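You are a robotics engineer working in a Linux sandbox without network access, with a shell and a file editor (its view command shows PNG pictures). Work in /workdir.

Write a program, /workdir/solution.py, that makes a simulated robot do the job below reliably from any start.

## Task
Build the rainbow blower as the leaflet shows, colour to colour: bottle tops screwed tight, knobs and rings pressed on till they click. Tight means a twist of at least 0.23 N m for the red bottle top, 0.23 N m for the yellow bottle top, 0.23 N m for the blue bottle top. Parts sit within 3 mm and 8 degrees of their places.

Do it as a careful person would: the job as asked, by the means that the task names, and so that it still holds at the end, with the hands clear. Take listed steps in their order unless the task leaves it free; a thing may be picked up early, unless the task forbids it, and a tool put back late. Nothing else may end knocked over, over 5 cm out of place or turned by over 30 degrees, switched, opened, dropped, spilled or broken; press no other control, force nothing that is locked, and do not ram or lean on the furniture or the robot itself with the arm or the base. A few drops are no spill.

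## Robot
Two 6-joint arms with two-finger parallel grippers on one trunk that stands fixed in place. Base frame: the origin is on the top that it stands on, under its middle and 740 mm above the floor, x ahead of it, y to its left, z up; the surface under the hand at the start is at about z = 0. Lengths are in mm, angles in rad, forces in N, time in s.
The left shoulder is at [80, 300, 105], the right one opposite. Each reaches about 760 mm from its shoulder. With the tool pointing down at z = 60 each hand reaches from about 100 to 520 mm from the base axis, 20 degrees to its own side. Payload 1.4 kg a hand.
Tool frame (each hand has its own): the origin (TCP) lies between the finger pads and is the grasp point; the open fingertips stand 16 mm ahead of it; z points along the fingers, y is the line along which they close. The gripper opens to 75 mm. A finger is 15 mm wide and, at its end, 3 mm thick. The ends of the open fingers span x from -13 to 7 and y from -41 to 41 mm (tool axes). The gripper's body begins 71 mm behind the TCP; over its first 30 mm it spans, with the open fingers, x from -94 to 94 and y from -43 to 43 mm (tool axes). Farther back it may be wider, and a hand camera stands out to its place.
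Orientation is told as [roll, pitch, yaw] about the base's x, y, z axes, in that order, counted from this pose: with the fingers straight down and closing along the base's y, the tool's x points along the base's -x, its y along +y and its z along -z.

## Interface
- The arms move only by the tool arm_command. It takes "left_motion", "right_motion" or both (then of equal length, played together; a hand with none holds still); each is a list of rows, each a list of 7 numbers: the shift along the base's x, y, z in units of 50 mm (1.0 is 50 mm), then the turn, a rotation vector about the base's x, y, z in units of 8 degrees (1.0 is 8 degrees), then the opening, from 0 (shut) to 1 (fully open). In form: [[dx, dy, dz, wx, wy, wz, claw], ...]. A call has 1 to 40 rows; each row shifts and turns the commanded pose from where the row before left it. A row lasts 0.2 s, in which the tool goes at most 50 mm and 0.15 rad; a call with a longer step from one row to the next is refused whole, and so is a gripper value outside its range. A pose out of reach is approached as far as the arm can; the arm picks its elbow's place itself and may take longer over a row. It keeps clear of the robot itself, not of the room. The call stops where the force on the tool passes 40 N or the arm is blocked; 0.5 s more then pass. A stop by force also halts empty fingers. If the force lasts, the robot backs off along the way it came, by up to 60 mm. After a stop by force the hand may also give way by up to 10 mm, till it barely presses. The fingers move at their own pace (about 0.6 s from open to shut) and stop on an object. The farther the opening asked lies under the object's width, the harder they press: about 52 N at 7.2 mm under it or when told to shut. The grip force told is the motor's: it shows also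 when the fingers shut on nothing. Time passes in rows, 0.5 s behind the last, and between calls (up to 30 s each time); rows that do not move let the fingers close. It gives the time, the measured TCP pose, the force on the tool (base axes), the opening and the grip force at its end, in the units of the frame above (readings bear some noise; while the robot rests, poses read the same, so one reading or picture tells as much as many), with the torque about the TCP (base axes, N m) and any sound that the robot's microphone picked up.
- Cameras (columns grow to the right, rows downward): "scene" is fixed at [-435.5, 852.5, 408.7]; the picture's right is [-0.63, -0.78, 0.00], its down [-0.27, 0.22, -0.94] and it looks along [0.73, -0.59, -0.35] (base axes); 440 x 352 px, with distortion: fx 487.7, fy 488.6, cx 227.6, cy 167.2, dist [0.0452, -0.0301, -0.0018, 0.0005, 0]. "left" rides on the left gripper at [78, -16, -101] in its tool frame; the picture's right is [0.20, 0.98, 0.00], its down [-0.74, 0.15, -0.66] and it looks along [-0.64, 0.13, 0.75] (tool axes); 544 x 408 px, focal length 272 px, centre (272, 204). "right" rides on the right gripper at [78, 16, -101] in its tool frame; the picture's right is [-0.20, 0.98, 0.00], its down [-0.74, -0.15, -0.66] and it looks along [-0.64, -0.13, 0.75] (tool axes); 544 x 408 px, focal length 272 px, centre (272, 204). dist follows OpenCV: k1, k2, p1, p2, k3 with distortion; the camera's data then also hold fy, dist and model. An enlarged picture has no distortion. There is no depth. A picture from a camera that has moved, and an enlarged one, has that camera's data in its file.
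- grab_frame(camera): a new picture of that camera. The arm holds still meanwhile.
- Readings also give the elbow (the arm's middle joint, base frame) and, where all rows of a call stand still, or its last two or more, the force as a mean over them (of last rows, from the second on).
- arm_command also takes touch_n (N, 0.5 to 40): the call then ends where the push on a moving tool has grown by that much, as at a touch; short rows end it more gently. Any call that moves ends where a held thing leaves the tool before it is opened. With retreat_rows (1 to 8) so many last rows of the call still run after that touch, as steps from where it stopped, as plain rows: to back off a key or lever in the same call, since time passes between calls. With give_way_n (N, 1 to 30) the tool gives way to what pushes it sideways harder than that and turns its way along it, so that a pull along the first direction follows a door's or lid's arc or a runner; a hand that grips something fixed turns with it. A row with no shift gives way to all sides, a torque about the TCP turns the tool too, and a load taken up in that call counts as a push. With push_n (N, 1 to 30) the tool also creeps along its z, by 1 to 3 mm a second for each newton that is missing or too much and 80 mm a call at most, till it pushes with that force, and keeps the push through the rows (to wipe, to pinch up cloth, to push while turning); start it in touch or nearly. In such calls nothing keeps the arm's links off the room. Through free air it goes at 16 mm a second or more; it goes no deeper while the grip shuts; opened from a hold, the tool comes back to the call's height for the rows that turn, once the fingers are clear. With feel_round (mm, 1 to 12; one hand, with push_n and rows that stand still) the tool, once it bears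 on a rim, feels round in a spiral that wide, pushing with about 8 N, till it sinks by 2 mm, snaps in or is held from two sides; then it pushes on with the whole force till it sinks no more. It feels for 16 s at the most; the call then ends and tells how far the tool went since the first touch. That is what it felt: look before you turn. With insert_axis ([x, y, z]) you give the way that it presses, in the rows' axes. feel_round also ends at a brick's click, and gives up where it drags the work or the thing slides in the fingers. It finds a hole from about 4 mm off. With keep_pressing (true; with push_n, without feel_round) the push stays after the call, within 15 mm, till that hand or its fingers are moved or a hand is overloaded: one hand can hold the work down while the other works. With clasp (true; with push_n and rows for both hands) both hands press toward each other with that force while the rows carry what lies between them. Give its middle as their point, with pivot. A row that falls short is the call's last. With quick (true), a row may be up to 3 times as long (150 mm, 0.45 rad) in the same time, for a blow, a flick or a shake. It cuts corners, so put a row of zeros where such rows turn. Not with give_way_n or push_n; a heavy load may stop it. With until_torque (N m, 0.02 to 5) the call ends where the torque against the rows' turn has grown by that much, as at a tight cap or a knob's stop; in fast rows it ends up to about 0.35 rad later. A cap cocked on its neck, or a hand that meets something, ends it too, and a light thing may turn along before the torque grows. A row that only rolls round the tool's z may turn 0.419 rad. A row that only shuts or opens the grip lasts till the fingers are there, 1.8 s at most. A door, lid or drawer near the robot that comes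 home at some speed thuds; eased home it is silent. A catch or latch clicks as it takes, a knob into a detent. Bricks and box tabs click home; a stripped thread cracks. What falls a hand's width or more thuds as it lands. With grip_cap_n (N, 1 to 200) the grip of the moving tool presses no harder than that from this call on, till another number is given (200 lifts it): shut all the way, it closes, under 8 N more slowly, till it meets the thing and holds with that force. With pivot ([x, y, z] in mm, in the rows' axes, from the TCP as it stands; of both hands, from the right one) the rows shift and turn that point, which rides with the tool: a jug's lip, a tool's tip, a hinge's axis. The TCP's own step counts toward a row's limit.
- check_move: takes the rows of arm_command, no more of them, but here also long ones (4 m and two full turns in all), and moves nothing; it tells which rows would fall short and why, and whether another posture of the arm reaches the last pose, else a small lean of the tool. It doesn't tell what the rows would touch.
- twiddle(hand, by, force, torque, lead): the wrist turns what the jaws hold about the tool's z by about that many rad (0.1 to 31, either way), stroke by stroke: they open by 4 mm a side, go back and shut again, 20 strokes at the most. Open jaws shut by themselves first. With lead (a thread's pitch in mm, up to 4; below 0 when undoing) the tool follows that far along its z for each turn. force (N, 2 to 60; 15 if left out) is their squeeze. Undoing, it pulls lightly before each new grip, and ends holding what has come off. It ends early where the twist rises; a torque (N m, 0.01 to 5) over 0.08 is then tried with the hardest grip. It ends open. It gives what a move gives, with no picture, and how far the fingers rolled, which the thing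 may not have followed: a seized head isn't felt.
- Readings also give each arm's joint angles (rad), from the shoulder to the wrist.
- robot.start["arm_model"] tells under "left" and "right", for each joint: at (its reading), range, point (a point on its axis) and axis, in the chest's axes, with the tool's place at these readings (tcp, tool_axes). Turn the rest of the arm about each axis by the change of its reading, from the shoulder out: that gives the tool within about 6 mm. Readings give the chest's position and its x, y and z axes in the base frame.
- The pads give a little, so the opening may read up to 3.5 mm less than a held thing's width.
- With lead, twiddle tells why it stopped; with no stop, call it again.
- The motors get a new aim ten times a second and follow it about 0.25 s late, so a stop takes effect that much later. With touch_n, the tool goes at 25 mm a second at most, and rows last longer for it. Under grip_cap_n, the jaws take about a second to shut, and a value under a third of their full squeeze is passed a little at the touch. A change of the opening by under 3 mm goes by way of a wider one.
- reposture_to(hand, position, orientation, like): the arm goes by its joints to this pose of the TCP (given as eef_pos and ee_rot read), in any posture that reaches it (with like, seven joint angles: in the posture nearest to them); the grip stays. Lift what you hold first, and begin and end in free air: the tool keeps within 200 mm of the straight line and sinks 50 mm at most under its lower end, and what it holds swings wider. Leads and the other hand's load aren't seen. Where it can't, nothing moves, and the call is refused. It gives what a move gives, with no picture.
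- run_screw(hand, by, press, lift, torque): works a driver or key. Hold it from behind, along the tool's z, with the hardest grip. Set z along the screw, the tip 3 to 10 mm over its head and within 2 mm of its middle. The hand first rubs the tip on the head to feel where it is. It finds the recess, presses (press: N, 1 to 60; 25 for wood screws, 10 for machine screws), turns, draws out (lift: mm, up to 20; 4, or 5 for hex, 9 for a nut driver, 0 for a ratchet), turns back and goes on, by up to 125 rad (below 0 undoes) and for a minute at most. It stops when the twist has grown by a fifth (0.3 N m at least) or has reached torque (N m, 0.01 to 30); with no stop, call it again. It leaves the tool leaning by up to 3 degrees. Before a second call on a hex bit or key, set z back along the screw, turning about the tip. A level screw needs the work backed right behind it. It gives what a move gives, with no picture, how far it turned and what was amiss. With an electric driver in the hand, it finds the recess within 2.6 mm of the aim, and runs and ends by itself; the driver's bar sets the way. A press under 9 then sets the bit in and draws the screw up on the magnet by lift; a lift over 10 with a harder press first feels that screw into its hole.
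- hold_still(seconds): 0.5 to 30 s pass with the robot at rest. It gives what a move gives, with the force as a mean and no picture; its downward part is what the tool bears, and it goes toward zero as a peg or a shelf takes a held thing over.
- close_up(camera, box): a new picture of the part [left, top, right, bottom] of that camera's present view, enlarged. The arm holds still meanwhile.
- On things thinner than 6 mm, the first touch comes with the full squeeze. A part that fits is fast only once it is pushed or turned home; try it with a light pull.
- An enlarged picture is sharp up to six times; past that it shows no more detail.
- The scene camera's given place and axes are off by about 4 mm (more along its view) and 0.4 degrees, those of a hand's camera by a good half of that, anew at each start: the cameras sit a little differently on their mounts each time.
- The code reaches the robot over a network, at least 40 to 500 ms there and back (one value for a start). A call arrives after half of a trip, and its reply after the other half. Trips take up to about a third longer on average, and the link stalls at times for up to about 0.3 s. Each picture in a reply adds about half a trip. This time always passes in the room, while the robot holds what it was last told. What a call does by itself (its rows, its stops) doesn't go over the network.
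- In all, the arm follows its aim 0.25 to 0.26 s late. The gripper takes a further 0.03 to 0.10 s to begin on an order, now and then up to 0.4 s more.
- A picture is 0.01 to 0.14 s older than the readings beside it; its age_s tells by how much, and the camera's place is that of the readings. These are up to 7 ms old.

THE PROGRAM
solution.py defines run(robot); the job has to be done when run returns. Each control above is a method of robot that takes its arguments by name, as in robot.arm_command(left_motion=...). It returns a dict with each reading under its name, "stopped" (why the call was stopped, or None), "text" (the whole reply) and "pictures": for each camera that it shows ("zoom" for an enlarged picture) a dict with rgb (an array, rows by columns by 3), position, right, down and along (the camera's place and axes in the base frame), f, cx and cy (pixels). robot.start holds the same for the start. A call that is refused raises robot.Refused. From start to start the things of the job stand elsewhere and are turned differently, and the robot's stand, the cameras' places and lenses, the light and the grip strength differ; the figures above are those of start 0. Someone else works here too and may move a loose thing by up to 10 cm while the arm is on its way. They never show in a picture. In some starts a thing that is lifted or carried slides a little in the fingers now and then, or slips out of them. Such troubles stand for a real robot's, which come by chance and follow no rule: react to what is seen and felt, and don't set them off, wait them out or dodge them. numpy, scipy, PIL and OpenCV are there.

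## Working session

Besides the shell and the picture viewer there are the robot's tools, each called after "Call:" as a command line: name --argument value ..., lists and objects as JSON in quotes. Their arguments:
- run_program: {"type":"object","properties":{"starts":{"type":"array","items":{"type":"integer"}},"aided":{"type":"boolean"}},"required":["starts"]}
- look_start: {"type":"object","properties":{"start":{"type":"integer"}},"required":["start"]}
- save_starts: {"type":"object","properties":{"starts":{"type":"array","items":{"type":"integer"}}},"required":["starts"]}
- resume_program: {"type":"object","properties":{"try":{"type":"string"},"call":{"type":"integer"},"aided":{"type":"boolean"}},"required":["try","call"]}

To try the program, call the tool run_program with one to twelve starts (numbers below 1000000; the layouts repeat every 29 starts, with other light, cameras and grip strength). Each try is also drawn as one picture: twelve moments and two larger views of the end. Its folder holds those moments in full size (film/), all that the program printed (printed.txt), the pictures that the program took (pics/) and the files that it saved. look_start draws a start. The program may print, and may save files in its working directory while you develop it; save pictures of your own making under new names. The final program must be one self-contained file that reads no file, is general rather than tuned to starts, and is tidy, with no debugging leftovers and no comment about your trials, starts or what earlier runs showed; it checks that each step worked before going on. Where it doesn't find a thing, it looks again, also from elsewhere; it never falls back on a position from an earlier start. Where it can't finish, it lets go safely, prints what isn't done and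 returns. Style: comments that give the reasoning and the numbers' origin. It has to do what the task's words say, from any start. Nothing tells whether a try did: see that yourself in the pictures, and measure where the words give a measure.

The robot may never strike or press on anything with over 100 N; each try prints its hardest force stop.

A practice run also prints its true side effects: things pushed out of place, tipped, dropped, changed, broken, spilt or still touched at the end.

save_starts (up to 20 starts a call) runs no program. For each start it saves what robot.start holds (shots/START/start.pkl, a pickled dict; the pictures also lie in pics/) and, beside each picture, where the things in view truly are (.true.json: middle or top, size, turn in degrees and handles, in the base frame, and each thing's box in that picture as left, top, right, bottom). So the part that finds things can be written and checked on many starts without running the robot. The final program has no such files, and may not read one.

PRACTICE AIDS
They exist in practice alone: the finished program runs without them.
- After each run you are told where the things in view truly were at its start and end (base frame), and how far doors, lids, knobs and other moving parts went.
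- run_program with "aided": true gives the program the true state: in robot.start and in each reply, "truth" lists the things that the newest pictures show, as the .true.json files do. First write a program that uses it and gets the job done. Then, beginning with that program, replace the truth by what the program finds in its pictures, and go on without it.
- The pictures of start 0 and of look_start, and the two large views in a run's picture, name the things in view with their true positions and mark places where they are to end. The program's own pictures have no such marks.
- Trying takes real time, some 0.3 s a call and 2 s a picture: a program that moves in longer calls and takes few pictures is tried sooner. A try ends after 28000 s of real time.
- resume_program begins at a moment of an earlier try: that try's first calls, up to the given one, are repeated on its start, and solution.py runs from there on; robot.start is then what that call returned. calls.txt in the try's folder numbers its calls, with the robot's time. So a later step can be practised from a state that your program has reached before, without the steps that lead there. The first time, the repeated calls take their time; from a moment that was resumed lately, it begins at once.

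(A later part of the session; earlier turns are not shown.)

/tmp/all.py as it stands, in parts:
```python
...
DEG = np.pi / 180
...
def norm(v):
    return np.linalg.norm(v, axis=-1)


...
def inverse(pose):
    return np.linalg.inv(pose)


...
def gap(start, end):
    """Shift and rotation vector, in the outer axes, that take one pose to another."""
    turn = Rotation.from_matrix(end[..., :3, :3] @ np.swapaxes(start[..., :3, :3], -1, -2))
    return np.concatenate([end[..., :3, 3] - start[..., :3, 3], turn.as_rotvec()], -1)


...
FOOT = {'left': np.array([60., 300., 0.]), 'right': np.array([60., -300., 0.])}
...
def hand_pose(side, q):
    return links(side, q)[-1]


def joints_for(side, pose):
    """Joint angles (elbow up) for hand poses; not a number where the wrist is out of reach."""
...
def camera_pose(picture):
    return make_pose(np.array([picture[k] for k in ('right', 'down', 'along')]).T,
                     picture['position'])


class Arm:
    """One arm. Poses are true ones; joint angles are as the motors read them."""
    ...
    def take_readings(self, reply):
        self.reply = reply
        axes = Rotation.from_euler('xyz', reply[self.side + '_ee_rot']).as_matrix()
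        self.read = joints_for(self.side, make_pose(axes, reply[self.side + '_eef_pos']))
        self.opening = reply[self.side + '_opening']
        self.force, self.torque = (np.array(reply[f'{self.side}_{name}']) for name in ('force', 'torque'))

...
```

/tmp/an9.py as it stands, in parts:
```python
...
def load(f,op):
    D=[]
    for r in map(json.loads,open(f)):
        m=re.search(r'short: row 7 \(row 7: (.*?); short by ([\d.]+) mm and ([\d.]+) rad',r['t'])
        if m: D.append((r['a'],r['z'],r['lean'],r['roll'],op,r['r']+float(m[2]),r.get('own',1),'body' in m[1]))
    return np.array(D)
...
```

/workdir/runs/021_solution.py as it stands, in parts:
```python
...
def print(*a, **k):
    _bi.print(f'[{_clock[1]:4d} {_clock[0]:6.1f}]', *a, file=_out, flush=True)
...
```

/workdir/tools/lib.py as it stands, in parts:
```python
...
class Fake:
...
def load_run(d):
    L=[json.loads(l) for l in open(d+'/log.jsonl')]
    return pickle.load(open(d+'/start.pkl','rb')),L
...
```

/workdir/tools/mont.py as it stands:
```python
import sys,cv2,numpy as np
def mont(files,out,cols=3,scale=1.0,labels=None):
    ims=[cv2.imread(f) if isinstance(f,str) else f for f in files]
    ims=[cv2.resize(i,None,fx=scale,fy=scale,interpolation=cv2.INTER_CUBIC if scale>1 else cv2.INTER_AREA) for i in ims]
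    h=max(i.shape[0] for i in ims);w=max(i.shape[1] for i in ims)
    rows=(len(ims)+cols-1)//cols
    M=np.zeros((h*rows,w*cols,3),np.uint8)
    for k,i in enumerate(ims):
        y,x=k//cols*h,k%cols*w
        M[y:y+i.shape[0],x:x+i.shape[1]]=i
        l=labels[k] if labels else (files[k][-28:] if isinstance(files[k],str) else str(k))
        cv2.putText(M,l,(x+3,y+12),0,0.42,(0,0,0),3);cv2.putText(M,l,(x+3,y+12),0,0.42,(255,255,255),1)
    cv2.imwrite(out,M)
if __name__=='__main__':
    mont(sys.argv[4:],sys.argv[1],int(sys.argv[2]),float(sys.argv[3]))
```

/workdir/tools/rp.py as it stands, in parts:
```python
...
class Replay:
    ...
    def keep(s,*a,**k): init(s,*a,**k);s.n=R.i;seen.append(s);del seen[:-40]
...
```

```bash
cd /workdir && cat > /tmp/fr.py <<'E'
exec(open('/workdir/tools/lib.py').read())
for d in sorted(glob.glob('/workdir/runs/02[01]_start*')):
    s,L=load_run(d)
    for i,r in enumerate(L):
        if r['call']=='arm_command' and ('feel_round' in r['args'] or r['stopped']):
            side='left' if 'left_motion' in r['args'] else 'right'
            if 'feel_round' not in r['args'] and 'torque' not in r['stopped']: continue
            p=np.array(r[side+'_eef_pos']);c=p.copy();out=None
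            for q in L[i+1:]:
                if q['call']!='arm_command': break
                m=q['args'].get(side+'_motion')
                if m is None or q['stopped'] or 'feel_round' in q['args']: out=None;break
                c=c+np.sum(m,0)[:3]*50;out=np.array(q[side+'_eef_pos'])-c;last=q
                if c[2]-p[2]>60: break
            if out is not None and last[side+'_eef_pos'][2]-p[2]>5:
                print(d[14:],r['n'],'feel' if 'feel_round' in r['args'] else 'torq','op %.0f'%r[side+'_opening'],'reach %.0f'%norm(p[:2]-FOOT[side][:2]),'F',r[side+'_force'],'offset',out.round(),(r['stopped'] or '-')[28:60])
E
python3 /tmp/fr.py | awk '/feel/ || c++<14'
```

```text
020_start0 83 feel op 23 reach 221 F [-2.3, -1.4, -1.1] offset [-2. -0. -4.] : it sank and bears again, or is
020_start0 697 feel op 50 reach 310 F [-2.5, -0.6, 8.6] offset [  4.  -1. -15.] 
020_start1 313 torq op 51 reach 344 F [-2.3, 2.0, 0.7] offset [0. 0. 1.] : the torque grew by the amount 
020_start1 437 torq op 52 reach 356 F [-0.7, -0.5, -0.2] offset [-0. -2.  1.] ): the torque grew by the amount
020_start1 601 feel op 51 reach 355 F [1.2, -0.8, 11.4] offset [ -3.  -4. -20.] 
020_start11 381 torq op 51 reach 318 F [-0.4, 0.2, -0.2] offset [-2. -0. -4.] : the torque grew by the amount 
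020_start11 512 torq op 52 reach 367 F [1.6, -1.3, 1.1] offset [-1. -0. -0.] : the torque grew by the amount 
020_start11 630 torq op 52 reach 392 F [-0.3, 1.1, 0.8] offset [-0. -1.  2.] ): the torque grew by the amount
020_start11 670 feel op 50 reach 318 F [-4.4, 0.3, 11.1] offset [  2.   1. -17.] 
020_start11 689 feel op 50 reach 311 F [-6.3, 3.0, 11.6] offset [  7.  -2. -20.] 
020_start12 608 feel op 51 reach 213 F [-2.4, -1.2, 10.8] offset [ -4.  -3. -15.] 
020_start13 468 torq op 52 reach 416 F [-0.2, 0.3, 0.2] offset [-1. -1. -1.] ): the torque grew by the amount
020_start13 585 torq op 52 reach 353 F [-0.9, 1.0, 0.0] offset [-1. -1. -1.] ): the torque grew by the amount
020_start13 648 feel op 50 reach 411 F [0.3, 0.3, -0.2] offset [ 0.  1. -1.] ): it sank and bears again, or i
020_start4 159 feel op 13 reach 388 F [0.0, -0.1, 0.3] offset [-0.  0. -6.] : it sank and bears again, or is
020_start8 84 feel op 23 reach 492 F [-0.8, -0.2, -0.3] offset [-2.  1.  3.] ): it sank and bears again, or i
020_start8 109 feel op 23 reach 410 F [1.3, 0.8, 0.7] offset [ 1. -1. -8.] ): it sank and bears again, or i
020_start8 442 torq op 51 reach 369 F [-0.5, -0.2, -0.3] offset [-0. -0. -0.] ): the torque grew by the amount
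021_start10 176 feel op 23 reach 354 F [-1.7, -0.6, -1.0] offset [-1. -2. -8.] ): it sank and bears again, or i
021_start14 81 feel op 23 reach 245 F [-0.9, 0.0, -1.5] offset [-1. -1. -4.] ): it sank and bears again, or i
021_start14 148 feel op 22 reach 229 F [-3.7, 0.0, 9.2] offset [  7.   4. -19.] 
021_start14 233 feel op 13 reach 345 F [-4.1, -1.1, 9.1] offset [-10.  -8. -27.] 
021_start14 401 torq op 51 reach 302 F [-0.8, 0.5, 0.9] offset [ 0. -1. -1.] ): the torque grew by the amount
021_start14 538 feel op 52 reach 343 F [-4.1, -3.5, 7.2] offset [  8.   4. -15.] 
021_start16 78 feel op 23 reach 226 F [0.1, 0.1, -0.4] offset [-1. -1. -5.] ): it sank and bears again, or i
021_start16 469 feel op 52 reach 279 F [-1.8, -1.1, 9.4] offset [  6.   0. -13.] 
021_start16 600 feel op 52 reach 276 F [-3.4, -2.0, 10.4] offset [ -3.   0. -17.] 
021_start2 81 feel op 23 reach 246 F [0.5, 0.0, -0.1] offset [-1. -1. -5.] : it sank and bears again, or is
021_start2 421 torq op 50 reach 304 F [-0.3, 0.3, 0.3] offset [-2.  1. -3.] : the torque grew by the amount 
021_start2 599 feel op 52 reach 298 F [-5.1, -0.3, 10.9] offset [ -2.   1. -23.] 
021_start21 126 feel op 23 reach 308 F [0.2, 0.8, -0.7] offset [-1. -2. -5.] ): it sank and bears again, or i
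021_start21 648 feel op 51 reach 486 F [-2.3, -2.3, 13.7] offset [  0.   4. -35.] 
021_start3 72 feel op 23 reach 215 F [0.8, 0.2, 1.1] offset [ 1. -1. -5.] ): it sank and bears again, or i
021_start3 102 feel op 23 reach 275 F [-0.3, -1.1, -0.9] offset [-2. -2. -6.] ): it sank and bears again, or i
021_start3 272 feel op 52 reach 385 F [-5.1, 0.1, 11.0] offset [  5.  -3. -24.] 
021_start4 78 feel op 23 reach 402 F [0.1, 0.4, 0.3] offset [-2. -1. -8.] ): it sank and bears again, or i
021_start4 591 feel op 51 reach 358 F [-3.7, -3.1, 9.6] offset [  3.   4. -22.] 
021_start5 121 feel op 23 reach 358 F [-0.9, -1.0, -0.9] offset [ 1.  0. -9.] ): it sank and bears again, or i
021_start5 355 feel op 51 reach 398 F [0.9, 0.1, 12.9] offset [  1.  -2. -27.] 
021_start5 372 feel op 51 reach 397 F [-3.2, -3.0, 8.1] offset [ -8.  -8. -16.] 
021_start5 486 torq op 52 reach 414 F [-0.3, -0.2, -0.4] offset [-0. -0.  0.] ): the torque grew by the amount
021_start5 636 feel op 51 reach 412 F [-3.4, 0.9, 11.7] offset [  6.  -6. -26.] 
021_start5 882 feel op 51 reach 345 F [-4.0, -5.4, 7.7] offset [  2.   5. -22.] 
021_start6 154 feel op 23 reach 256 F [-0.4, -0.4, 0.4] offset [-3.  2. -6.] : it sank and bears again, or is
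021_start6 164 feel op 23 reach 253 F [0.1, 0.5, 8.0] offset [ -9.  -6. -27.] 
021_start7 355 feel op 51 reach 305 F [2.3, 2.6, 3.5] offset [-1. -2. -1.] ): it sank and bears again, or i
021_start8 126 feel op 23 reach 410 F [-1.9, -1.1, -0.1] offset [-1. -1. -8.] ): it sank and bears again, or i
021_start8 747 feel op 51 reach 364 F [-6.0, -8.8, 9.9] offset [ 20.  29. -22.] 
021_start9 341 torq op 51 reach 388 F [-1.4, 0.0, 0.5] offset [-1. -1.  2.] : the torque grew by the amount 
021_start9 711 feel op 58 reach 530 F [1.2, -1.9, -3.4] offset [-0. -1. 15.] : it sank and bears again, or is
```

```bash
cd /workdir && cat > /tmp/creep.py <<'E'
exec(open('/workdir/tools/lib.py').read())
import collections
rows=[]
for d in sorted(glob.glob('/workdir/runs/02[01]_start*')):
    s,L=load_run(d);A={k:Arm(Fake(s),k) for k in FOOT};prev=None;out=[]
    for i,r in enumerate(L):
        if r['call']=='arm_command':
            for a in A.values(): a.take_readings(r)
            prev=r;k=0
        elif prev and i>50:
            side=r['args']['camera']
            if side+'_motion' not in prev['args']: continue
            a=A[side];p=list(r['pics'].values())[0]
            q=joints_for(side,camera_pose(p)@inverse(a.told_mount))
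            e=hand_pose(side,q)[:3,3]-hand_pose(side,a.read)[:3,3]
            m=prev['args'][side+'_motion'];still=sum(np.cumprod([not any(row[:6]) for row in m[::-1]]))
            k+=1
            rows.append((int(d[14:17])*100+int(d.split('start')[1]),r['n'],k,still,norm(hand_pose(side,q)[:2,3]-FOOT[side][:2]),*e,side=='left',r['taken'] if isinstance(r.get('taken'),float) else 0))
R=np.array(rows,float);np.save('/tmp/creep.npy',R)
e=norm(R[:,5:8])
for run in np.unique(R[:,0]):
    print(int(run),*['k%d: >0.5 %2.0f%% >1.5 %2.0f%% max %.1f |'%(k,100*(x>.5).mean(),100*(x>1.5).mean(),x.max()) for k in (1,2) for x in [e[(R[:,0]==run)&(R[:,2]==k)]] if len(x)])
for still in range(4):
  for lo,hi in((0,250),(250,350),(350,450),(450,700)):
    x=e[(R[:,3]==still)&(R[:,4]>lo)&(R[:,4]<hi)&(R[:,2]==2)]
    if len(x): print(still,lo,len(x),'>0.5 %2.0f%% >1.5 %2.0f%% max %.1f'%(100*(x>.5).mean(),100*(x>1.5).mean(),x.max()))
E
python3 /tmp/creep.py
```

```text
2000 k1: >0.5 16% >1.5  1% max 1.6 | k2: >0.5 12% >1.5  1% max 1.6 |
2001 k1: >0.5 55% >1.5  0% max 1.4 | k2: >0.5 56% >1.5  0% max 1.4 |
2003 k1: >0.5 75% >1.5  0% max 1.4 | k2: >0.5 80% >1.5  0% max 1.4 |
2004 k1: >0.5 79% >1.5  2% max 1.5 | k2: >0.5 83% >1.5  2% max 1.5 |
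2006 k1: >0.5 34% >1.5  5% max 2.2 | k2: >0.5 38% >1.5  6% max 2.3 |
2008 k1: >0.5 38% >1.5  1% max 1.6 | k2: >0.5 40% >1.5  3% max 1.8 |
2011 k1: >0.5 45% >1.5  1% max 1.9 | k2: >0.5 46% >1.5  1% max 1.9 |
2012 k1: >0.5 64% >1.5  5% max 2.5 | k2: >0.5 66% >1.5  9% max 5.6 |
2013 k1: >0.5 60% >1.5  9% max 1.9 | k2: >0.5 65% >1.5 11% max 2.4 |
2015 k1: >0.5 56% >1.5 20% max 2.2 | k2: >0.5 57% >1.5 20% max 2.3 |
2019 k1: >0.5 57% >1.5 18% max 2.4 | k2: >0.5 60% >1.5 18% max 2.4 |
2021 k1: >0.5 73% >1.5  0% max 1.2 | k2: >0.5 80% >1.5  0% max 1.2 |
2102 k1: >0.5 13% >1.5  0% max 0.7 | k2: >0.5 20% >1.5  0% max 0.9 |
2103 k1: >0.5 90% >1.5 27% max 2.5 | k2: >0.5 93% >1.5 28% max 2.5 |
2104 k1: >0.5 68% >1.5  0% max 1.4 | k2: >0.5 68% >1.5  0% max 1.4 |
2105 k1: >0.5 71% >1.5 16% max 2.2 | k2: >0.5 80% >1.5 16% max 1.8 |
2106 k1: >0.5 29% >1.5  0% max 1.5 | k2: >0.5 41% >1.5  0% max 1.3 |
2107 k1: >0.5 77% >1.5 29% max 2.1 | k2: >0.5 79% >1.5 27% max 3.4 |
2108 k1: >0.5 51% >1.5 10% max 2.3 | k2: >0.5 53% >1.5  4% max 2.5 |
2109 k1: >0.5 46% >1.5  0% max 1.4 | k2: >0.5 47% >1.5  0% max 1.4 |
2110 k1: >0.5 85% >1.5 23% max 2.3 | k2: >0.5 86% >1.5 23% max 2.4 |
2114 k1: >0.5 76% >1.5 12% max 1.9 | k2: >0.5 74% >1.5 12% max 1.9 |
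2116 k1: >0.5 54% >1.5  1% max 1.7 | k2: >0.5 56% >1.5  1% max 1.8 |
2121 k1: >0.5 48% >1.5  3% max 2.8 | k2: >0.5 48% >1.5  2% max 8.0 |
0 0 33 >0.5 58% >1.5  0% max 0.9
0 250 143 >0.5 59% >1.5  1% max 1.7
0 350 90 >0.5 67% >1.5  6% max 2.5
0 450 24 >0.5 83% >1.5  8% max 1.7
1 0 316 >0.5 52% >1.5  4% max 2.4
1 250 696 >0.5 59% >1.5 13% max 8.0
1 350 515 >0.5 58% >1.5 10% max 3.8
1 450 270 >0.5 58% >1.5  6% max 5.6
2 0 1 >0.5 100% >1.5  0% max 0.6
2 350 1 >0.5 100% >1.5  0% max 0.6
```

```bash
cd /workdir && cat > /tmp/creep2.py <<'E'
import numpy as np
R=np.load('/tmp/creep.npy');norm=lambda v:np.linalg.norm(v,axis=-1)
i=np.flatnonzero(R[:,2]==2);i=i[R[i-1,2]==1]
d=R[i,5:8]-R[i-1,5:8];x=norm(d)
print(len(x),[(t,int((x>t).sum())) for t in (.3,.5,1,1.5,2,3)])
for j in np.argsort(-x)[:16]: print(R[i[j],[0,1,3,4]].astype(int),d[j].round(1),R[i[j]-1,5:8].round(1))
E
python3 /tmp/creep2.py; python3 - <<'E'
import json
L=[json.loads(l) for l in open('/workdir/runs/021_start21/log.jsonl')]
for n in (701,702,703,704): r=L[n-1];print(n,r['call'],r.get('time_s'),r.get('taken'),r.get('right_eef_pos'),[ (p['position'],p.get('age_s')) for p in r['pics'].values()])
import numpy as np
for run in ('021_start21','021_start2','021_start16','021_start9'):
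    L=[json.loads(l) for l in open(f'/workdir/runs/{run}/log.jsonl')]
    dt=[b['time_s']-a['time_s']-0.2*len(b['args'].get('left_motion',b['args'].get('right_motion'))) for a,b in zip(L,L[1:]) if a['call']==b['call']=='arm_command']
    print(run,np.percentile(dt,[10,50,90]))
E
```

```text
2089 [(0.3, 80), (0.5, 35), (1, 8), (1.5, 6), (2, 4), (3, 3)]
[2121  656    1  264] [-4.6 -0.2 -2.5] [-2.6 -0.5 -0.8]
[2012  451    1  488] [1.8 0.6 3.8] [0.4 0.1 1.2]
[2121  703    1  416] [ 0.2 -1.3 -3.1] [ 0.5 -0.1 -0.4]
[2012  348    1  511] [1.5 0.6 1.7] [-0.2 -0.2  0.9]
[2103  660    1  496] [ 1.1 -1.5  0.1] [-0.6 -1.  -0.6]
[2107  688    1  571] [-1.1  1.2  0.6] [-1.6  0.7  0. ]
[2013  640    1  406] [-1.   0.7  0.3] [-0.9  0.4  0.7]
[2013  163    1  150] [-0.7  0.4 -0.7] [-0.2 -0.3  0.1]
[2107  235    0  262] [ 0.  -0.9 -0.2] [-0.1  0.2  0.3]
[2012  454    1  424] [-0.2 -0.1 -0.8] [-1.4 -0.1 -1.9]
[2107  214    1  494] [ 0.8  0.1 -0.3] [-1.2 -0.9  0.2]
[2013  736    0  418] [ 0.2 -0.2 -0.7] [-0.1 -0.1  0.1]
[2105  224    1  507] [ 0.5 -0.5  0.2] [ 0.5 -0.5 -0.4]
[2103  121    1  351] [-0.  -0.1 -0.7] [-0.4 -0.6 -0.4]
[2104  157    1  386] [0.6 0.2 0.3] [ 0.1 -0.1 -0.1]
[2000  480    0  280] [ 0.5 -0.2  0.5] [-0.5  0.3 -0.4]
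701 arm_command 1140.6 None [222.7, 84.3, 159.5] []
702 grab_frame None  None [([170.6, -8.2, 230.0], 0.043)]
703 close_up None None None [([170.6, -8.8, 227.7], 0.051)]
704 arm_command 1143.0 None [222.6, 86.7, 155.8] []
021_start21 [0.8 0.8 1.3]
021_start2 [0.5 0.6 0.9]
021_start16 [0.9 1.  1.5]
021_start9 [0.8 0.9 1.2]
```

```bash
cd /workdir && cat > /tmp/creep3.py <<'E'
exec(open('/workdir/tools/lib.py').read())
for d in ['021_start3','021_start7','021_start10','021_start2']:
    s,L=load_run('/workdir/runs/'+d);A={k:Arm(Fake(s),k) for k in FOOT};prev=None;E={k:[] for k in FOOT}
    for i,r in enumerate(L):
        if r['call']=='arm_command':
            for a in A.values(): a.take_readings(r)
            prev=r
        elif prev and r['call']=='close_up':
            side=r['args']['camera']
            if side+'_motion' not in prev['args']: continue
            a=A[side];p=list(r['pics'].values())[0]
            H=camera_pose(p)@inverse(a.told_mount);G=hand_pose(side,a.read)
            g=gap(G,H);E[side].append(np.r_[g[:3],g[3:]/DEG,g[:3]@G[:3,:3],g[3:]@G[:3,:3]/DEG,G[:3,3]])
    for side in FOOT:
        e=np.array(E[side]);print(d,side,len(e),'mount',A[side].told_mount[:3,3])
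        print('   base med',np.median(e[:,:6],0),'sd',e[:,:6].std(0));print('   hand med',np.median(e[:,6:12],0),'sd',e[:,6:12].std(0))
    print(s['chest position'],s['chest axes'],s['arm_model']['left']['tcp'],s['left_eef_pos'],s['left_ee_rot'])
print(e[:12])
E
python3 /tmp/creep3.py
```

```text
021_start3 left 5 mount [-78.23 -16.6  100.32]
   base med [ 0.47  0.31 -0.12 -0.05 -0.07  0.08] sd [0.13 0.32 0.16 0.05 0.04 0.05]
   hand med [ 0.14  0.48 -0.1   0.07 -0.09  0.05] sd [0.18 0.33 0.16 0.04 0.05 0.05]
021_start3 right 90 mount [-77.54  15.72  99.89]
   base med [-0.31 -0.62 -0.33 -0.08  0.11  0.04] sd [0.54 0.73 0.3  0.1  0.09 0.04]
   hand med [-1.01  0.15 -0.09  0.07  0.07  0.01] sd [0.52 0.54 0.23 0.11 0.08 0.04]
[-0.1, 0.1, 105.0] [[1.0, 0.0, 0.0], [0.0, 1.0, 0.0], [0.0, 0.0, 1.0]] [396.2, 296.4, 9.7] [396.1, 296.5, 114.8] [-0.005, 0.021, 0.002]
021_start7 left 0 mount [-78.25 -16.24 100.03]Traceback (most recent call last):
  File "/tmp/creep3.py", line 16, in <module>
    print('   base med',np.median(e[:,:6],0),'sd',e[:,:6].std(0));print('   hand med',np.median(e[:,6:12],0),'sd',e[:,6:12].std(0))
                                  ~^^^^^^
IndexError: too many indices for array: array is 1-dimensional, but 2 were indexed
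```

```bash
cd /workdir && cat > /tmp/creep4.py <<'E'
exec(open('/workdir/tools/lib.py').read())
allm={k:[] for k in FOOT}
for d in sorted(glob.glob('/workdir/runs/021_start*')):
    s,L=load_run(d);A={k:Arm(Fake(s),k) for k in FOOT};prev=None;E={k:[] for k in FOOT}
    for i,r in enumerate(L):
        if r['call']=='arm_command':
            for a in A.values(): a.take_readings(r)
            prev=r
        elif prev and r['call'] in('grab_frame',):
            side=r['args']['camera']
            if side+'_motion' not in prev['args']: continue
            a=A[side];p=list(r['pics'].values())[0]
            G=hand_pose(side,a.read);M=inverse(G)@camera_pose(p)
            ja=np.array(prev[side+'_joint angles'])
            E[side].append(np.r_[M[:3,3],gap(A[side].told_mount,M)[3:]/DEG,a.read,ja,r['n']])
    for side in FOOT:
        e=np.array(E[side])
        print(d[14:],side[0],len(e),'told',A[side].told_mount[:3,3],'med',np.median(e[:,:6],0),'sd',1.48*np.median(abs(e[:,:6]-np.median(e[:,:6],0)),0))
    if d.endswith('start3'): keep=np.array(E['right']);pp=p
np.set_printoptions(precision=3)
print(keep[12:36][:,[0,1,2,3,4,5,6,7,8,9,10,11,-1]]);print(pp)
E
python3 /tmp/creep4.py
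```

```text
021_start10 l 43 told [-78.07 -15.83  99.85] med [-78.44 -16.12 100.12   0.03  -0.08   0.  ] sd [0.19 0.24 0.17 0.06 0.09 0.04]
021_start10 r 84 told [-79.05  16.58  99.8 ] med [-78.62  16.78  99.62   0.1    0.02   0.01] sd [0.85 0.71 0.29 0.08 0.08 0.05]
021_start14 l 18 told [-78.   -16.38  99.98] med [-78.12 -16.23 100.04   0.04  -0.07   0.04] sd [0.23 0.2  0.16 0.08 0.11 0.05]
021_start14 r 122 told [-77.64  17.21  99.71] med [-77.74  16.55  99.51   0.05   0.03   0.03] sd [0.36 0.81 0.2  0.09 0.06 0.04]
021_start16 l 32 told [-78.1  -16.01 100.44] med [-78.21 -16.11 100.23   0.06  -0.02   0.02] sd [0.25 0.12 0.16 0.09 0.07 0.04]
021_start16 r 117 told [-78.66  16.62  99.81] med [-78.43  16.59  99.92   0.03   0.04   0.01] sd [0.57 0.47 0.21 0.06 0.09 0.04]
021_start2 l 109 told [-78.4  -16.23 100.19] med [-78.4  -16.17 100.08  -0.01  -0.02  -0.01] sd [0.22 0.22 0.15 0.05 0.04 0.04]
021_start2 r 10 told [-78.49  15.33  99.59] med [-78.54  15.67  99.7    0.01   0.04   0.02] sd [0.95 0.72 0.17 0.04 0.06 0.03]
021_start21 l 93 told [-78.08 -16.39 100.23] med [-78.2  -16.21 100.19   0.04  -0.02   0.  ] sd [0.19 0.18 0.17 0.04 0.05 0.04]
021_start21 r 85 told [-77.85  16.89  99.96] med [-77.95  16.32  99.77   0.03   0.02  -0.  ] sd [0.41 0.38 0.21 0.05 0.05 0.05]
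021_start3 l 15 told [-78.23 -16.6  100.32] med [-78.16 -16.26 100.17   0.08  -0.07   0.03] sd [0.2  0.17 0.21 0.04 0.11 0.03]
021_start3 r 104 told [-77.54  15.72  99.89] med [-78.3   15.8   99.9    0.07   0.06   0.01] sd [0.54 0.42 0.19 0.09 0.07 0.04]
021_start4 l 38 told [-78.   -15.88 100.35] med [-78.33 -16.11 100.18   0.04   0.    -0.  ] sd [0.27 0.24 0.16 0.06 0.05 0.05]
021_start4 r 89 told [-78.68  16.43  99.81] med [-78.49  16.68  99.85   0.02   0.04   0.02] sd [0.53 0.3  0.26 0.05 0.06 0.04]
021_start5 l 77 told [-77.83 -16.35 100.07] med [-78.16 -16.17 100.1   -0.01   0.    -0.  ] sd [0.26 0.18 0.19 0.04 0.04 0.05]
021_start5 r 147 told [-77.6   17.02  99.71] med [-77.98  16.45  99.61  -0.01   0.01   0.  ] sd [0.5  0.81 0.22 0.04 0.04 0.04]
021_start6 l 56 told [-78.21 -16.28 100.17] med [-78.29 -16.29 100.17  -0.03   0.03  -0.03] sd [0.18 0.22 0.19 0.06 0.04 0.05]
021_start6 r 24 told [-77.9   15.3   99.68] med [-78.28  15.55  99.7   -0.08   0.02  -0.02] sd [0.79 0.36 0.15 0.05 0.05 0.05]
021_start7 l 10 told [-78.25 -16.24 100.03] med [-78.2  -16.26 100.23   0.02   0.    -0.01] sd [0.24 0.15 0.25 0.05 0.05 0.04]
021_start7 r 113 told [-78.78  15.33  99.65] med [-78.8   15.82  99.82  -0.01   0.02   0.02] sd [0.56 0.64 0.32 0.05 0.05 0.05]
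021_start8 l 84 told [-77.96 -16.16 100.19] med [-78.2  -16.09 100.09   0.01  -0.01   0.  ] sd [0.23 0.22 0.15 0.05 0.03 0.04]
021_start8 r 115 told [-78.33  16.98  99.53] med [-78.14  16.66  99.59   0.01  -0.02  -0.  ] sd [0.62 0.54 0.28 0.05 0.04 0.04]
021_start9 l 51 told [-78.11 -16.35 100.18] med [-78.23 -16.18 100.26   0.    -0.    -0.01] sd [0.21 0.18 0.17 0.05 0.03 0.03]
021_start9 r 81 told [-77.46  16.28  99.77] med [-77.78  15.86  99.7   -0.01  -0.    -0.  ] sd [0.29 0.43 0.17 0.04 0.05 0.04]
[[-77.829  15.483  99.921  -0.016   0.013  -0.042  -1.392  -0.142   1.803   1.478  -0.003   1.823  46.   ]
 [-77.87   15.555  99.983  -0.015  -0.012   0.028   0.     -0.185   1.843   1.486   0.004   0.002  48.   ]
 [-77.246  16.189  99.6     0.044  -0.201   0.025  -0.778   0.192   1.853   0.779  -0.001  -0.013  50.   ]
 [-77.633  16.182  99.574   0.024  -0.065  -0.025  -0.775   0.233   1.915   0.689  -0.005  -0.022  54.   ]
 [-77.895  15.992  99.764   0.029   0.055   0.041   0.352  -0.345   2.243   0.931  -0.01   -0.11   61.   ]
 [-77.98   15.451  99.916   0.008   0.085   0.013   0.365  -0.338   2.285   0.881  -0.012  -0.118  64.   ]
 [-78.06   15.746 100.016  -0.041   0.121   0.058   0.392  -0.301   2.203   0.961  -0.05   -0.14   75.   ]
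 [-77.781  15.875  99.933   0.008   0.029   0.037  -0.374   0.796   0.952   1.078   0.061   0.22   78.   ]
 [-77.837  15.516  99.692  -0.003   0.016   0.055  -0.385   0.858   0.945   1.048   0.082   0.228  81.   ]
 [-78.217  15.21  100.083   0.051   0.125  -0.012   0.657  -0.072   2.035   0.88    0.021  -0.029  91.   ]
 [-78.183  15.736  99.843   0.005   0.134  -0.021   0.699  -0.072   2.072   0.859  -0.013  -0.058  94.   ]
 [-78.163  15.67   99.917   0.109   0.051   0.01    0.691  -0.07    2.018   0.926  -0.006  -0.057 105.   ]
 [-77.689  16.493  99.859   0.103  -0.129   0.021  -1.618  -0.149   2.19    0.91    0.015   0.166 108.   ]
 [-77.852  16.338  99.453   0.098  -0.168   0.013  -1.629  -0.103   2.271   0.782   0.018   0.174 111.   ]
 [-78.087  15.609 100.249   0.007   0.114   0.032   0.857   0.302   1.603   1.048   0.012  -0.095 117.   ]
 [-78.168  15.381  99.69    0.063   0.066   0.05    0.866   0.32    1.619   1.026   0.006  -0.108 120.   ]
 [-78.289  15.426  99.864   0.086   0.098  -0.001   0.87    0.336   1.575   1.089   0.009  -0.109 134.   ]
 [-78.445  15.59  100.06    0.145   0.15    0.024   1.253   0.587   1.251   0.871   0.043   0.045 173.   ]
 [-78.639  15.715 100.028   0.154   0.065   0.038   1.249   0.632   1.285   0.786   0.057   0.053 176.   ]
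 [-78.584  15.617  99.749  -0.041   0.061  -0.01    0.52   -0.051   1.973   0.805   0.06    0.11  185.   ]
 [-78.308  15.554  99.687   0.103   0.117   0.051   0.533  -0.067   2.036   0.736   0.055   0.092 188.   ]
 [-78.384  15.997  99.658  -0.003   0.06   -0.005   0.547  -0.063   2.004   0.769   0.042   0.086 204.   ]
 [-79.071  15.853 100.435   0.093   0.101   0.018   1.296   0.647   1.247   0.539   0.077   0.055 207.   ]
 [-78.986  15.315 100.246   0.169   0.136   0.03    1.294   0.72    1.232   0.48    0.076   0.054 210.   ]]
{'position': [190.6, -265.9, 185.0], 'right': [-0.2138, 0.9701, 0.1156], 'down': [0.1518, -0.084, 0.9849], 'along': [0.965, 0.2281, -0.1293], 'f': 271.9, 'cx': 272.0, 'cy': 204.0, 'age_s': 0.04}
```

```bash
cd /workdir && cat > /tmp/pads.py <<'E'
import json,glob,re,numpy as np
for d in sorted(glob.glob('/workdir/runs/02[01]_start*')):
    L=[json.loads(l) for l in open(d+'/log.jsonl')]
    ev=[]
    for l in open(d+'/out.txt'):
        m=re.match(r'\[ *(\d+) +[\d.]+\] +\. (\w+) (.*)',l)
        if m: ev.append((int(m[1]),m[2],m[3]))
    kind=None
    for n,w,t in ev:
        if w=='STEP': kind,col=t.split()
        if kind!='pad': continue
        if w=='choose': side,lean=t.split()[1:3];felt=''
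        if w=='gripped': g=json.loads(t[t.index('['):])
        if w=='felt': felt='felt'
        if w=='lower':
            v=json.loads(t[:t.index(']')+1]);F=json.loads(t[t.index(']')+1:].strip().split(']')[0]+']');last=n
            if v[2]>50: stall=v;sn=n;SF=F
        if w=='confirm':
            def tr(k):
                for q in L[k-1].get('truth') or []:
                    if q['name']==col+' terry pad': return '%.1f t%d'%(np.mean(q['foot_top_z'])-6.5-32,q['tilt'])
            print(d[14:].replace('_start',' '),n,side[0],lean,'gz %.1f'%g[2],'stall',np.round(stall,1).tolist(),'F%.0f'%SF[2],'true',tr(sn),felt,'pre',tr(last),'end',tr(n))
E
python3 /tmp/pads.py;  python3 tools/mont.py view/a.png 2 1 runs/021_start16/p065{3,4}.png
```

```text
020 0 622 l 22 gz -0.1 stall [-0.7, 0.4, 80.4] F6 true 81.0 t0  pre 81.0 t0 end 81.0 t0
020 0 671 l 30 gz -0.2 stall [-0.4, 0.0, 80.9] F9 true 81.0 t0  pre 81.0 t0 end 81.0 t0
020 0 702 l 22 gz 0.4 stall [0.8, 0.6, 85.8] F5 true 86.0 t1 felt pre 81.0 t0 end 81.0 t0
020 1 580 r 22 gz 1.7 stall [1.1, -1.1, 82.0] F6 true 81.0 t0  pre 81.0 t0 end 81.0 t0
020 1 606 r 15 gz 0.9 stall [-0.1, -0.1, 86.1] F5 true 86.0 t2 felt pre 81.5 t1 end 81.0 t0
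020 1 631 r 15 gz 0.8 stall [-0.4, 0.6, 81.2] F8 true 82.0 t2  pre 82.0 t2 end 81.0 t0
020 11 694 l 38 gz -1.5 stall [0.6, 0.8, 86.9] F6 true 87.0 t2 felt pre 83.5 t5 end 81.0 t0
020 11 724 r 22 gz 0.7 stall [0.0, 0.2, 81.9] F6 true 82.5 t1  pre 82.5 t1 end 81.0 t0
020 11 748 r 15 gz -0.2 stall [-0.3, 0.7, 81.7] F5 true 83.0 t2  pre 83.0 t2 end 81.0 t0
020 12 582 r 15 gz -1.2 stall [0.2, 1.8, 81.9] F8 true 81.0 t0  pre 81.0 t0 end 81.0 t0
020 12 613 r 15 gz 0.3 stall [-0.3, 0.3, 85.5] F7 true 85.5 t1 felt pre 81.0 t0 end 81.0 t0
020 12 639 r 15 gz 1.1 stall [0.3, -0.8, 81.1] F7 true 81.5 t1  pre 81.5 t1 end 81.0 t0
020 13 626 r 30 gz 2.3 stall [-0.3, -0.4, 86.5] F6 true 85.5 t1 felt pre 81.0 t0 end 81.0 t0
020 13 654 r 22 gz 0.7 stall [-0.8, 0.5, 87.0] F4 true 86.5 t3 felt pre 81.5 t1 end 81.0 t0
020 13 678 r 15 gz -0.1 stall [0.7, 0.7, 81.0] F6 true 81.5 t1  pre 81.5 t1 end 81.0 t0
020 15 718 r 30 gz 0.6 stall [-0.7, 0.4, 86.3] F6 true 85.5 t1 felt pre 81.0 t0 end 81.0 t0
020 15 746 r 22 gz 0.5 stall [-1.0, 0.2, 83.6] F5 true 83.0 t3  pre 83.0 t3 end 81.0 t0
020 15 771 r 15 gz 1.0 stall [-1.5, -0.3, 83.5] F5 true 83.5 t2  pre 83.5 t2 end 81.0 t0
020 19 623 r 22 gz 0.2 stall [-0.2, 0.2, 81.7] F7 true 81.5 t1  pre 81.5 t1 end 81.0 t0
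020 19 653 r 15 gz -0.8 stall [-0.5, -0.0, 81.2] F5 true 81.5 t1  pre 81.5 t1 end 81.0 t0
020 19 678 r 15 gz -0.5 stall [-1.1, 0.4, 82.1] F6 true 82.0 t2  pre 82.0 t2 end 81.0 t0
021 10 632 r 15 gz 0.9 stall [-0.1, -0.3, 83.8] F7 true 85.0 t1  pre 85.0 t1 end 81.0 t0
021 10 658 r 15 gz -0.0 stall [-0.4, 0.8, 79.2] F7 true 81.0 t0  pre 81.0 t0 end 81.0 t0
021 10 682 r 15 gz -0.2 stall [-0.4, -0.1, 83.5] F5 true 85.0 t1  pre 85.0 t1 end 81.0 t0
021 14 651 r 15 gz 1.2 stall [-0.0, 0.1, 82.6] F5 true 83.5 t0  pre 83.5 t0 end 81.0 t0
021 14 678 r 15 gz -0.8 stall [-0.5, 0.2, 80.7] F7 true 82.5 t1  pre 82.5 t1 end 81.0 t0
021 14 702 r 15 gz 0.5 stall [0.2, 0.9, 81.7] F7 true 82.0 t1  pre 82.0 t1 end 81.0 t0
021 16 580 r 15 gz -0.7 stall [0.9, 0.1, 79.7] F6 true 81.0 t0  pre 81.0 t0 end 81.0 t0
021 16 605 r 15 gz 1.1 stall [-1.0, 0.4, 84.7] F6 true 86.0 t0 felt pre 82.0 t2 end 81.0 t0
021 16 639 r 15 gz -5.3 stall [0.4, 0.1, 81.9] F7 true 83.5 t6  pre 83.5 t6 end 83.5 t6
021 2 555 l 15 gz -0.6 stall [-0.1, -0.1, 82.2] F5 true 83.5 t1  pre 83.5 t1 end 81.0 t0
021 2 579 l 15 gz 0.7 stall [0.3, -0.3, 82.6] F7 true 83.5 t1  pre 83.5 t1 end 81.0 t0
021 2 604 l 30 gz 0.5 stall [-0.5, 1.1, 86.0] F6 true 87.0 t2 felt pre 81.0 t0 end 81.0 t0
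021 21 594 r 15 gz 0.6 stall [-1.0, 0.7, 83.9] F5 true 85.5 t1  pre 85.5 t1 end 81.0 t0
021 21 653 r 30 gz 0.9 stall [-0.5, 0.1, 84.0] F5 true 84.0 t0 felt pre 83.5 t2 end 81.0 t0
021 21 713 r 15 gz 0.1 stall [-1.6, 1.0, 83.1] F4 true 86.5 t1  pre 86.5 t1 end 84.5 t9
021 3 603 r 15 gz 0.7 stall [-1.4, -0.2, 80.6] F5 true 81.5 t1  pre 81.5 t1 end 81.0 t0
021 3 631 r 8 gz -0.1 stall [-1.6, 0.0, 80.3] F6 true 81.5 t0  pre 81.5 t0 end 81.0 t0
021 3 657 r 15 gz -0.7 stall [0.1, 0.1, 79.4] F7 true 81.5 t1  pre 81.5 t1 end 81.0 t0
021 4 596 r 8 gz 0.9 stall [-0.8, 0.3, 84.2] F6 true 85.5 t0 felt pre 82.0 t1 end 81.0 t0
021 4 623 l 30 gz 0.1 stall [0.9, 0.5, 82.7] F7 true 84.5 t0  pre 84.5 t0 end 81.0 t0
021 4 648 r 15 gz -0.3 stall [-0.3, 0.1, 81.3] F6 true 82.5 t1  pre 82.5 t1 end 81.0 t0
021 5 819 r 15 gz 0.8 stall [-0.1, -0.2, 81.5] F6 true 82.5 t1  pre 82.5 t1 end 81.0 t0
021 5 887 r 15 gz 0.3 stall [-0.6, 0.2, 84.6] F7 true 85.5 t0 felt pre 81.0 t0 end 81.0 t0
021 7 569 r 15 gz 0.1 stall [0.3, 0.1, 79.2] F6 true 81.0 t0  pre 81.0 t0 end 81.0 t0
021 7 594 r 15 gz -0.2 stall [0.4, 0.2, 79.4] F6 true 81.0 t0  pre 81.0 t0 end 81.0 t0
021 7 622 r 30 gz -0.3 stall [0.4, 1.0, 79.8] F6 true 81.5 t1  pre 81.5 t1 end 81.0 t0
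021 8 699 r 22 gz 0.6 stall [-0.0, 0.2, 81.5] F6 true 82.5 t1  pre 82.5 t1 end 81.0 t0
021 8 724 l 15 gz -0.1 stall [-0.5, -0.1, 82.1] F7 true 83.5 t1  pre 83.5 t1 end 81.0 t0
021 8 752 r 15 gz -0.4 stall [-1.8, 2.0, 85.2] F6 true 87.0 t0 felt pre 84.0 t7 end 84.0 t7
021 9 610 r 15 gz 1.8 stall [-0.5, 0.6, 81.0] F8 true 82.5 t0  pre 82.5 t0 end 81.0 t0
021 9 644 r 22 gz -0.8 stall [-0.1, 0.1, 79.8] F6 true 81.0 t0  pre 81.0 t0 end 81.0 t0
021 9 680 r 22 gz 1.0 stall [-0.1, -0.2, 83.7] F5 true 84.5 t1  pre 84.5 t1 end 81.0 t0
```

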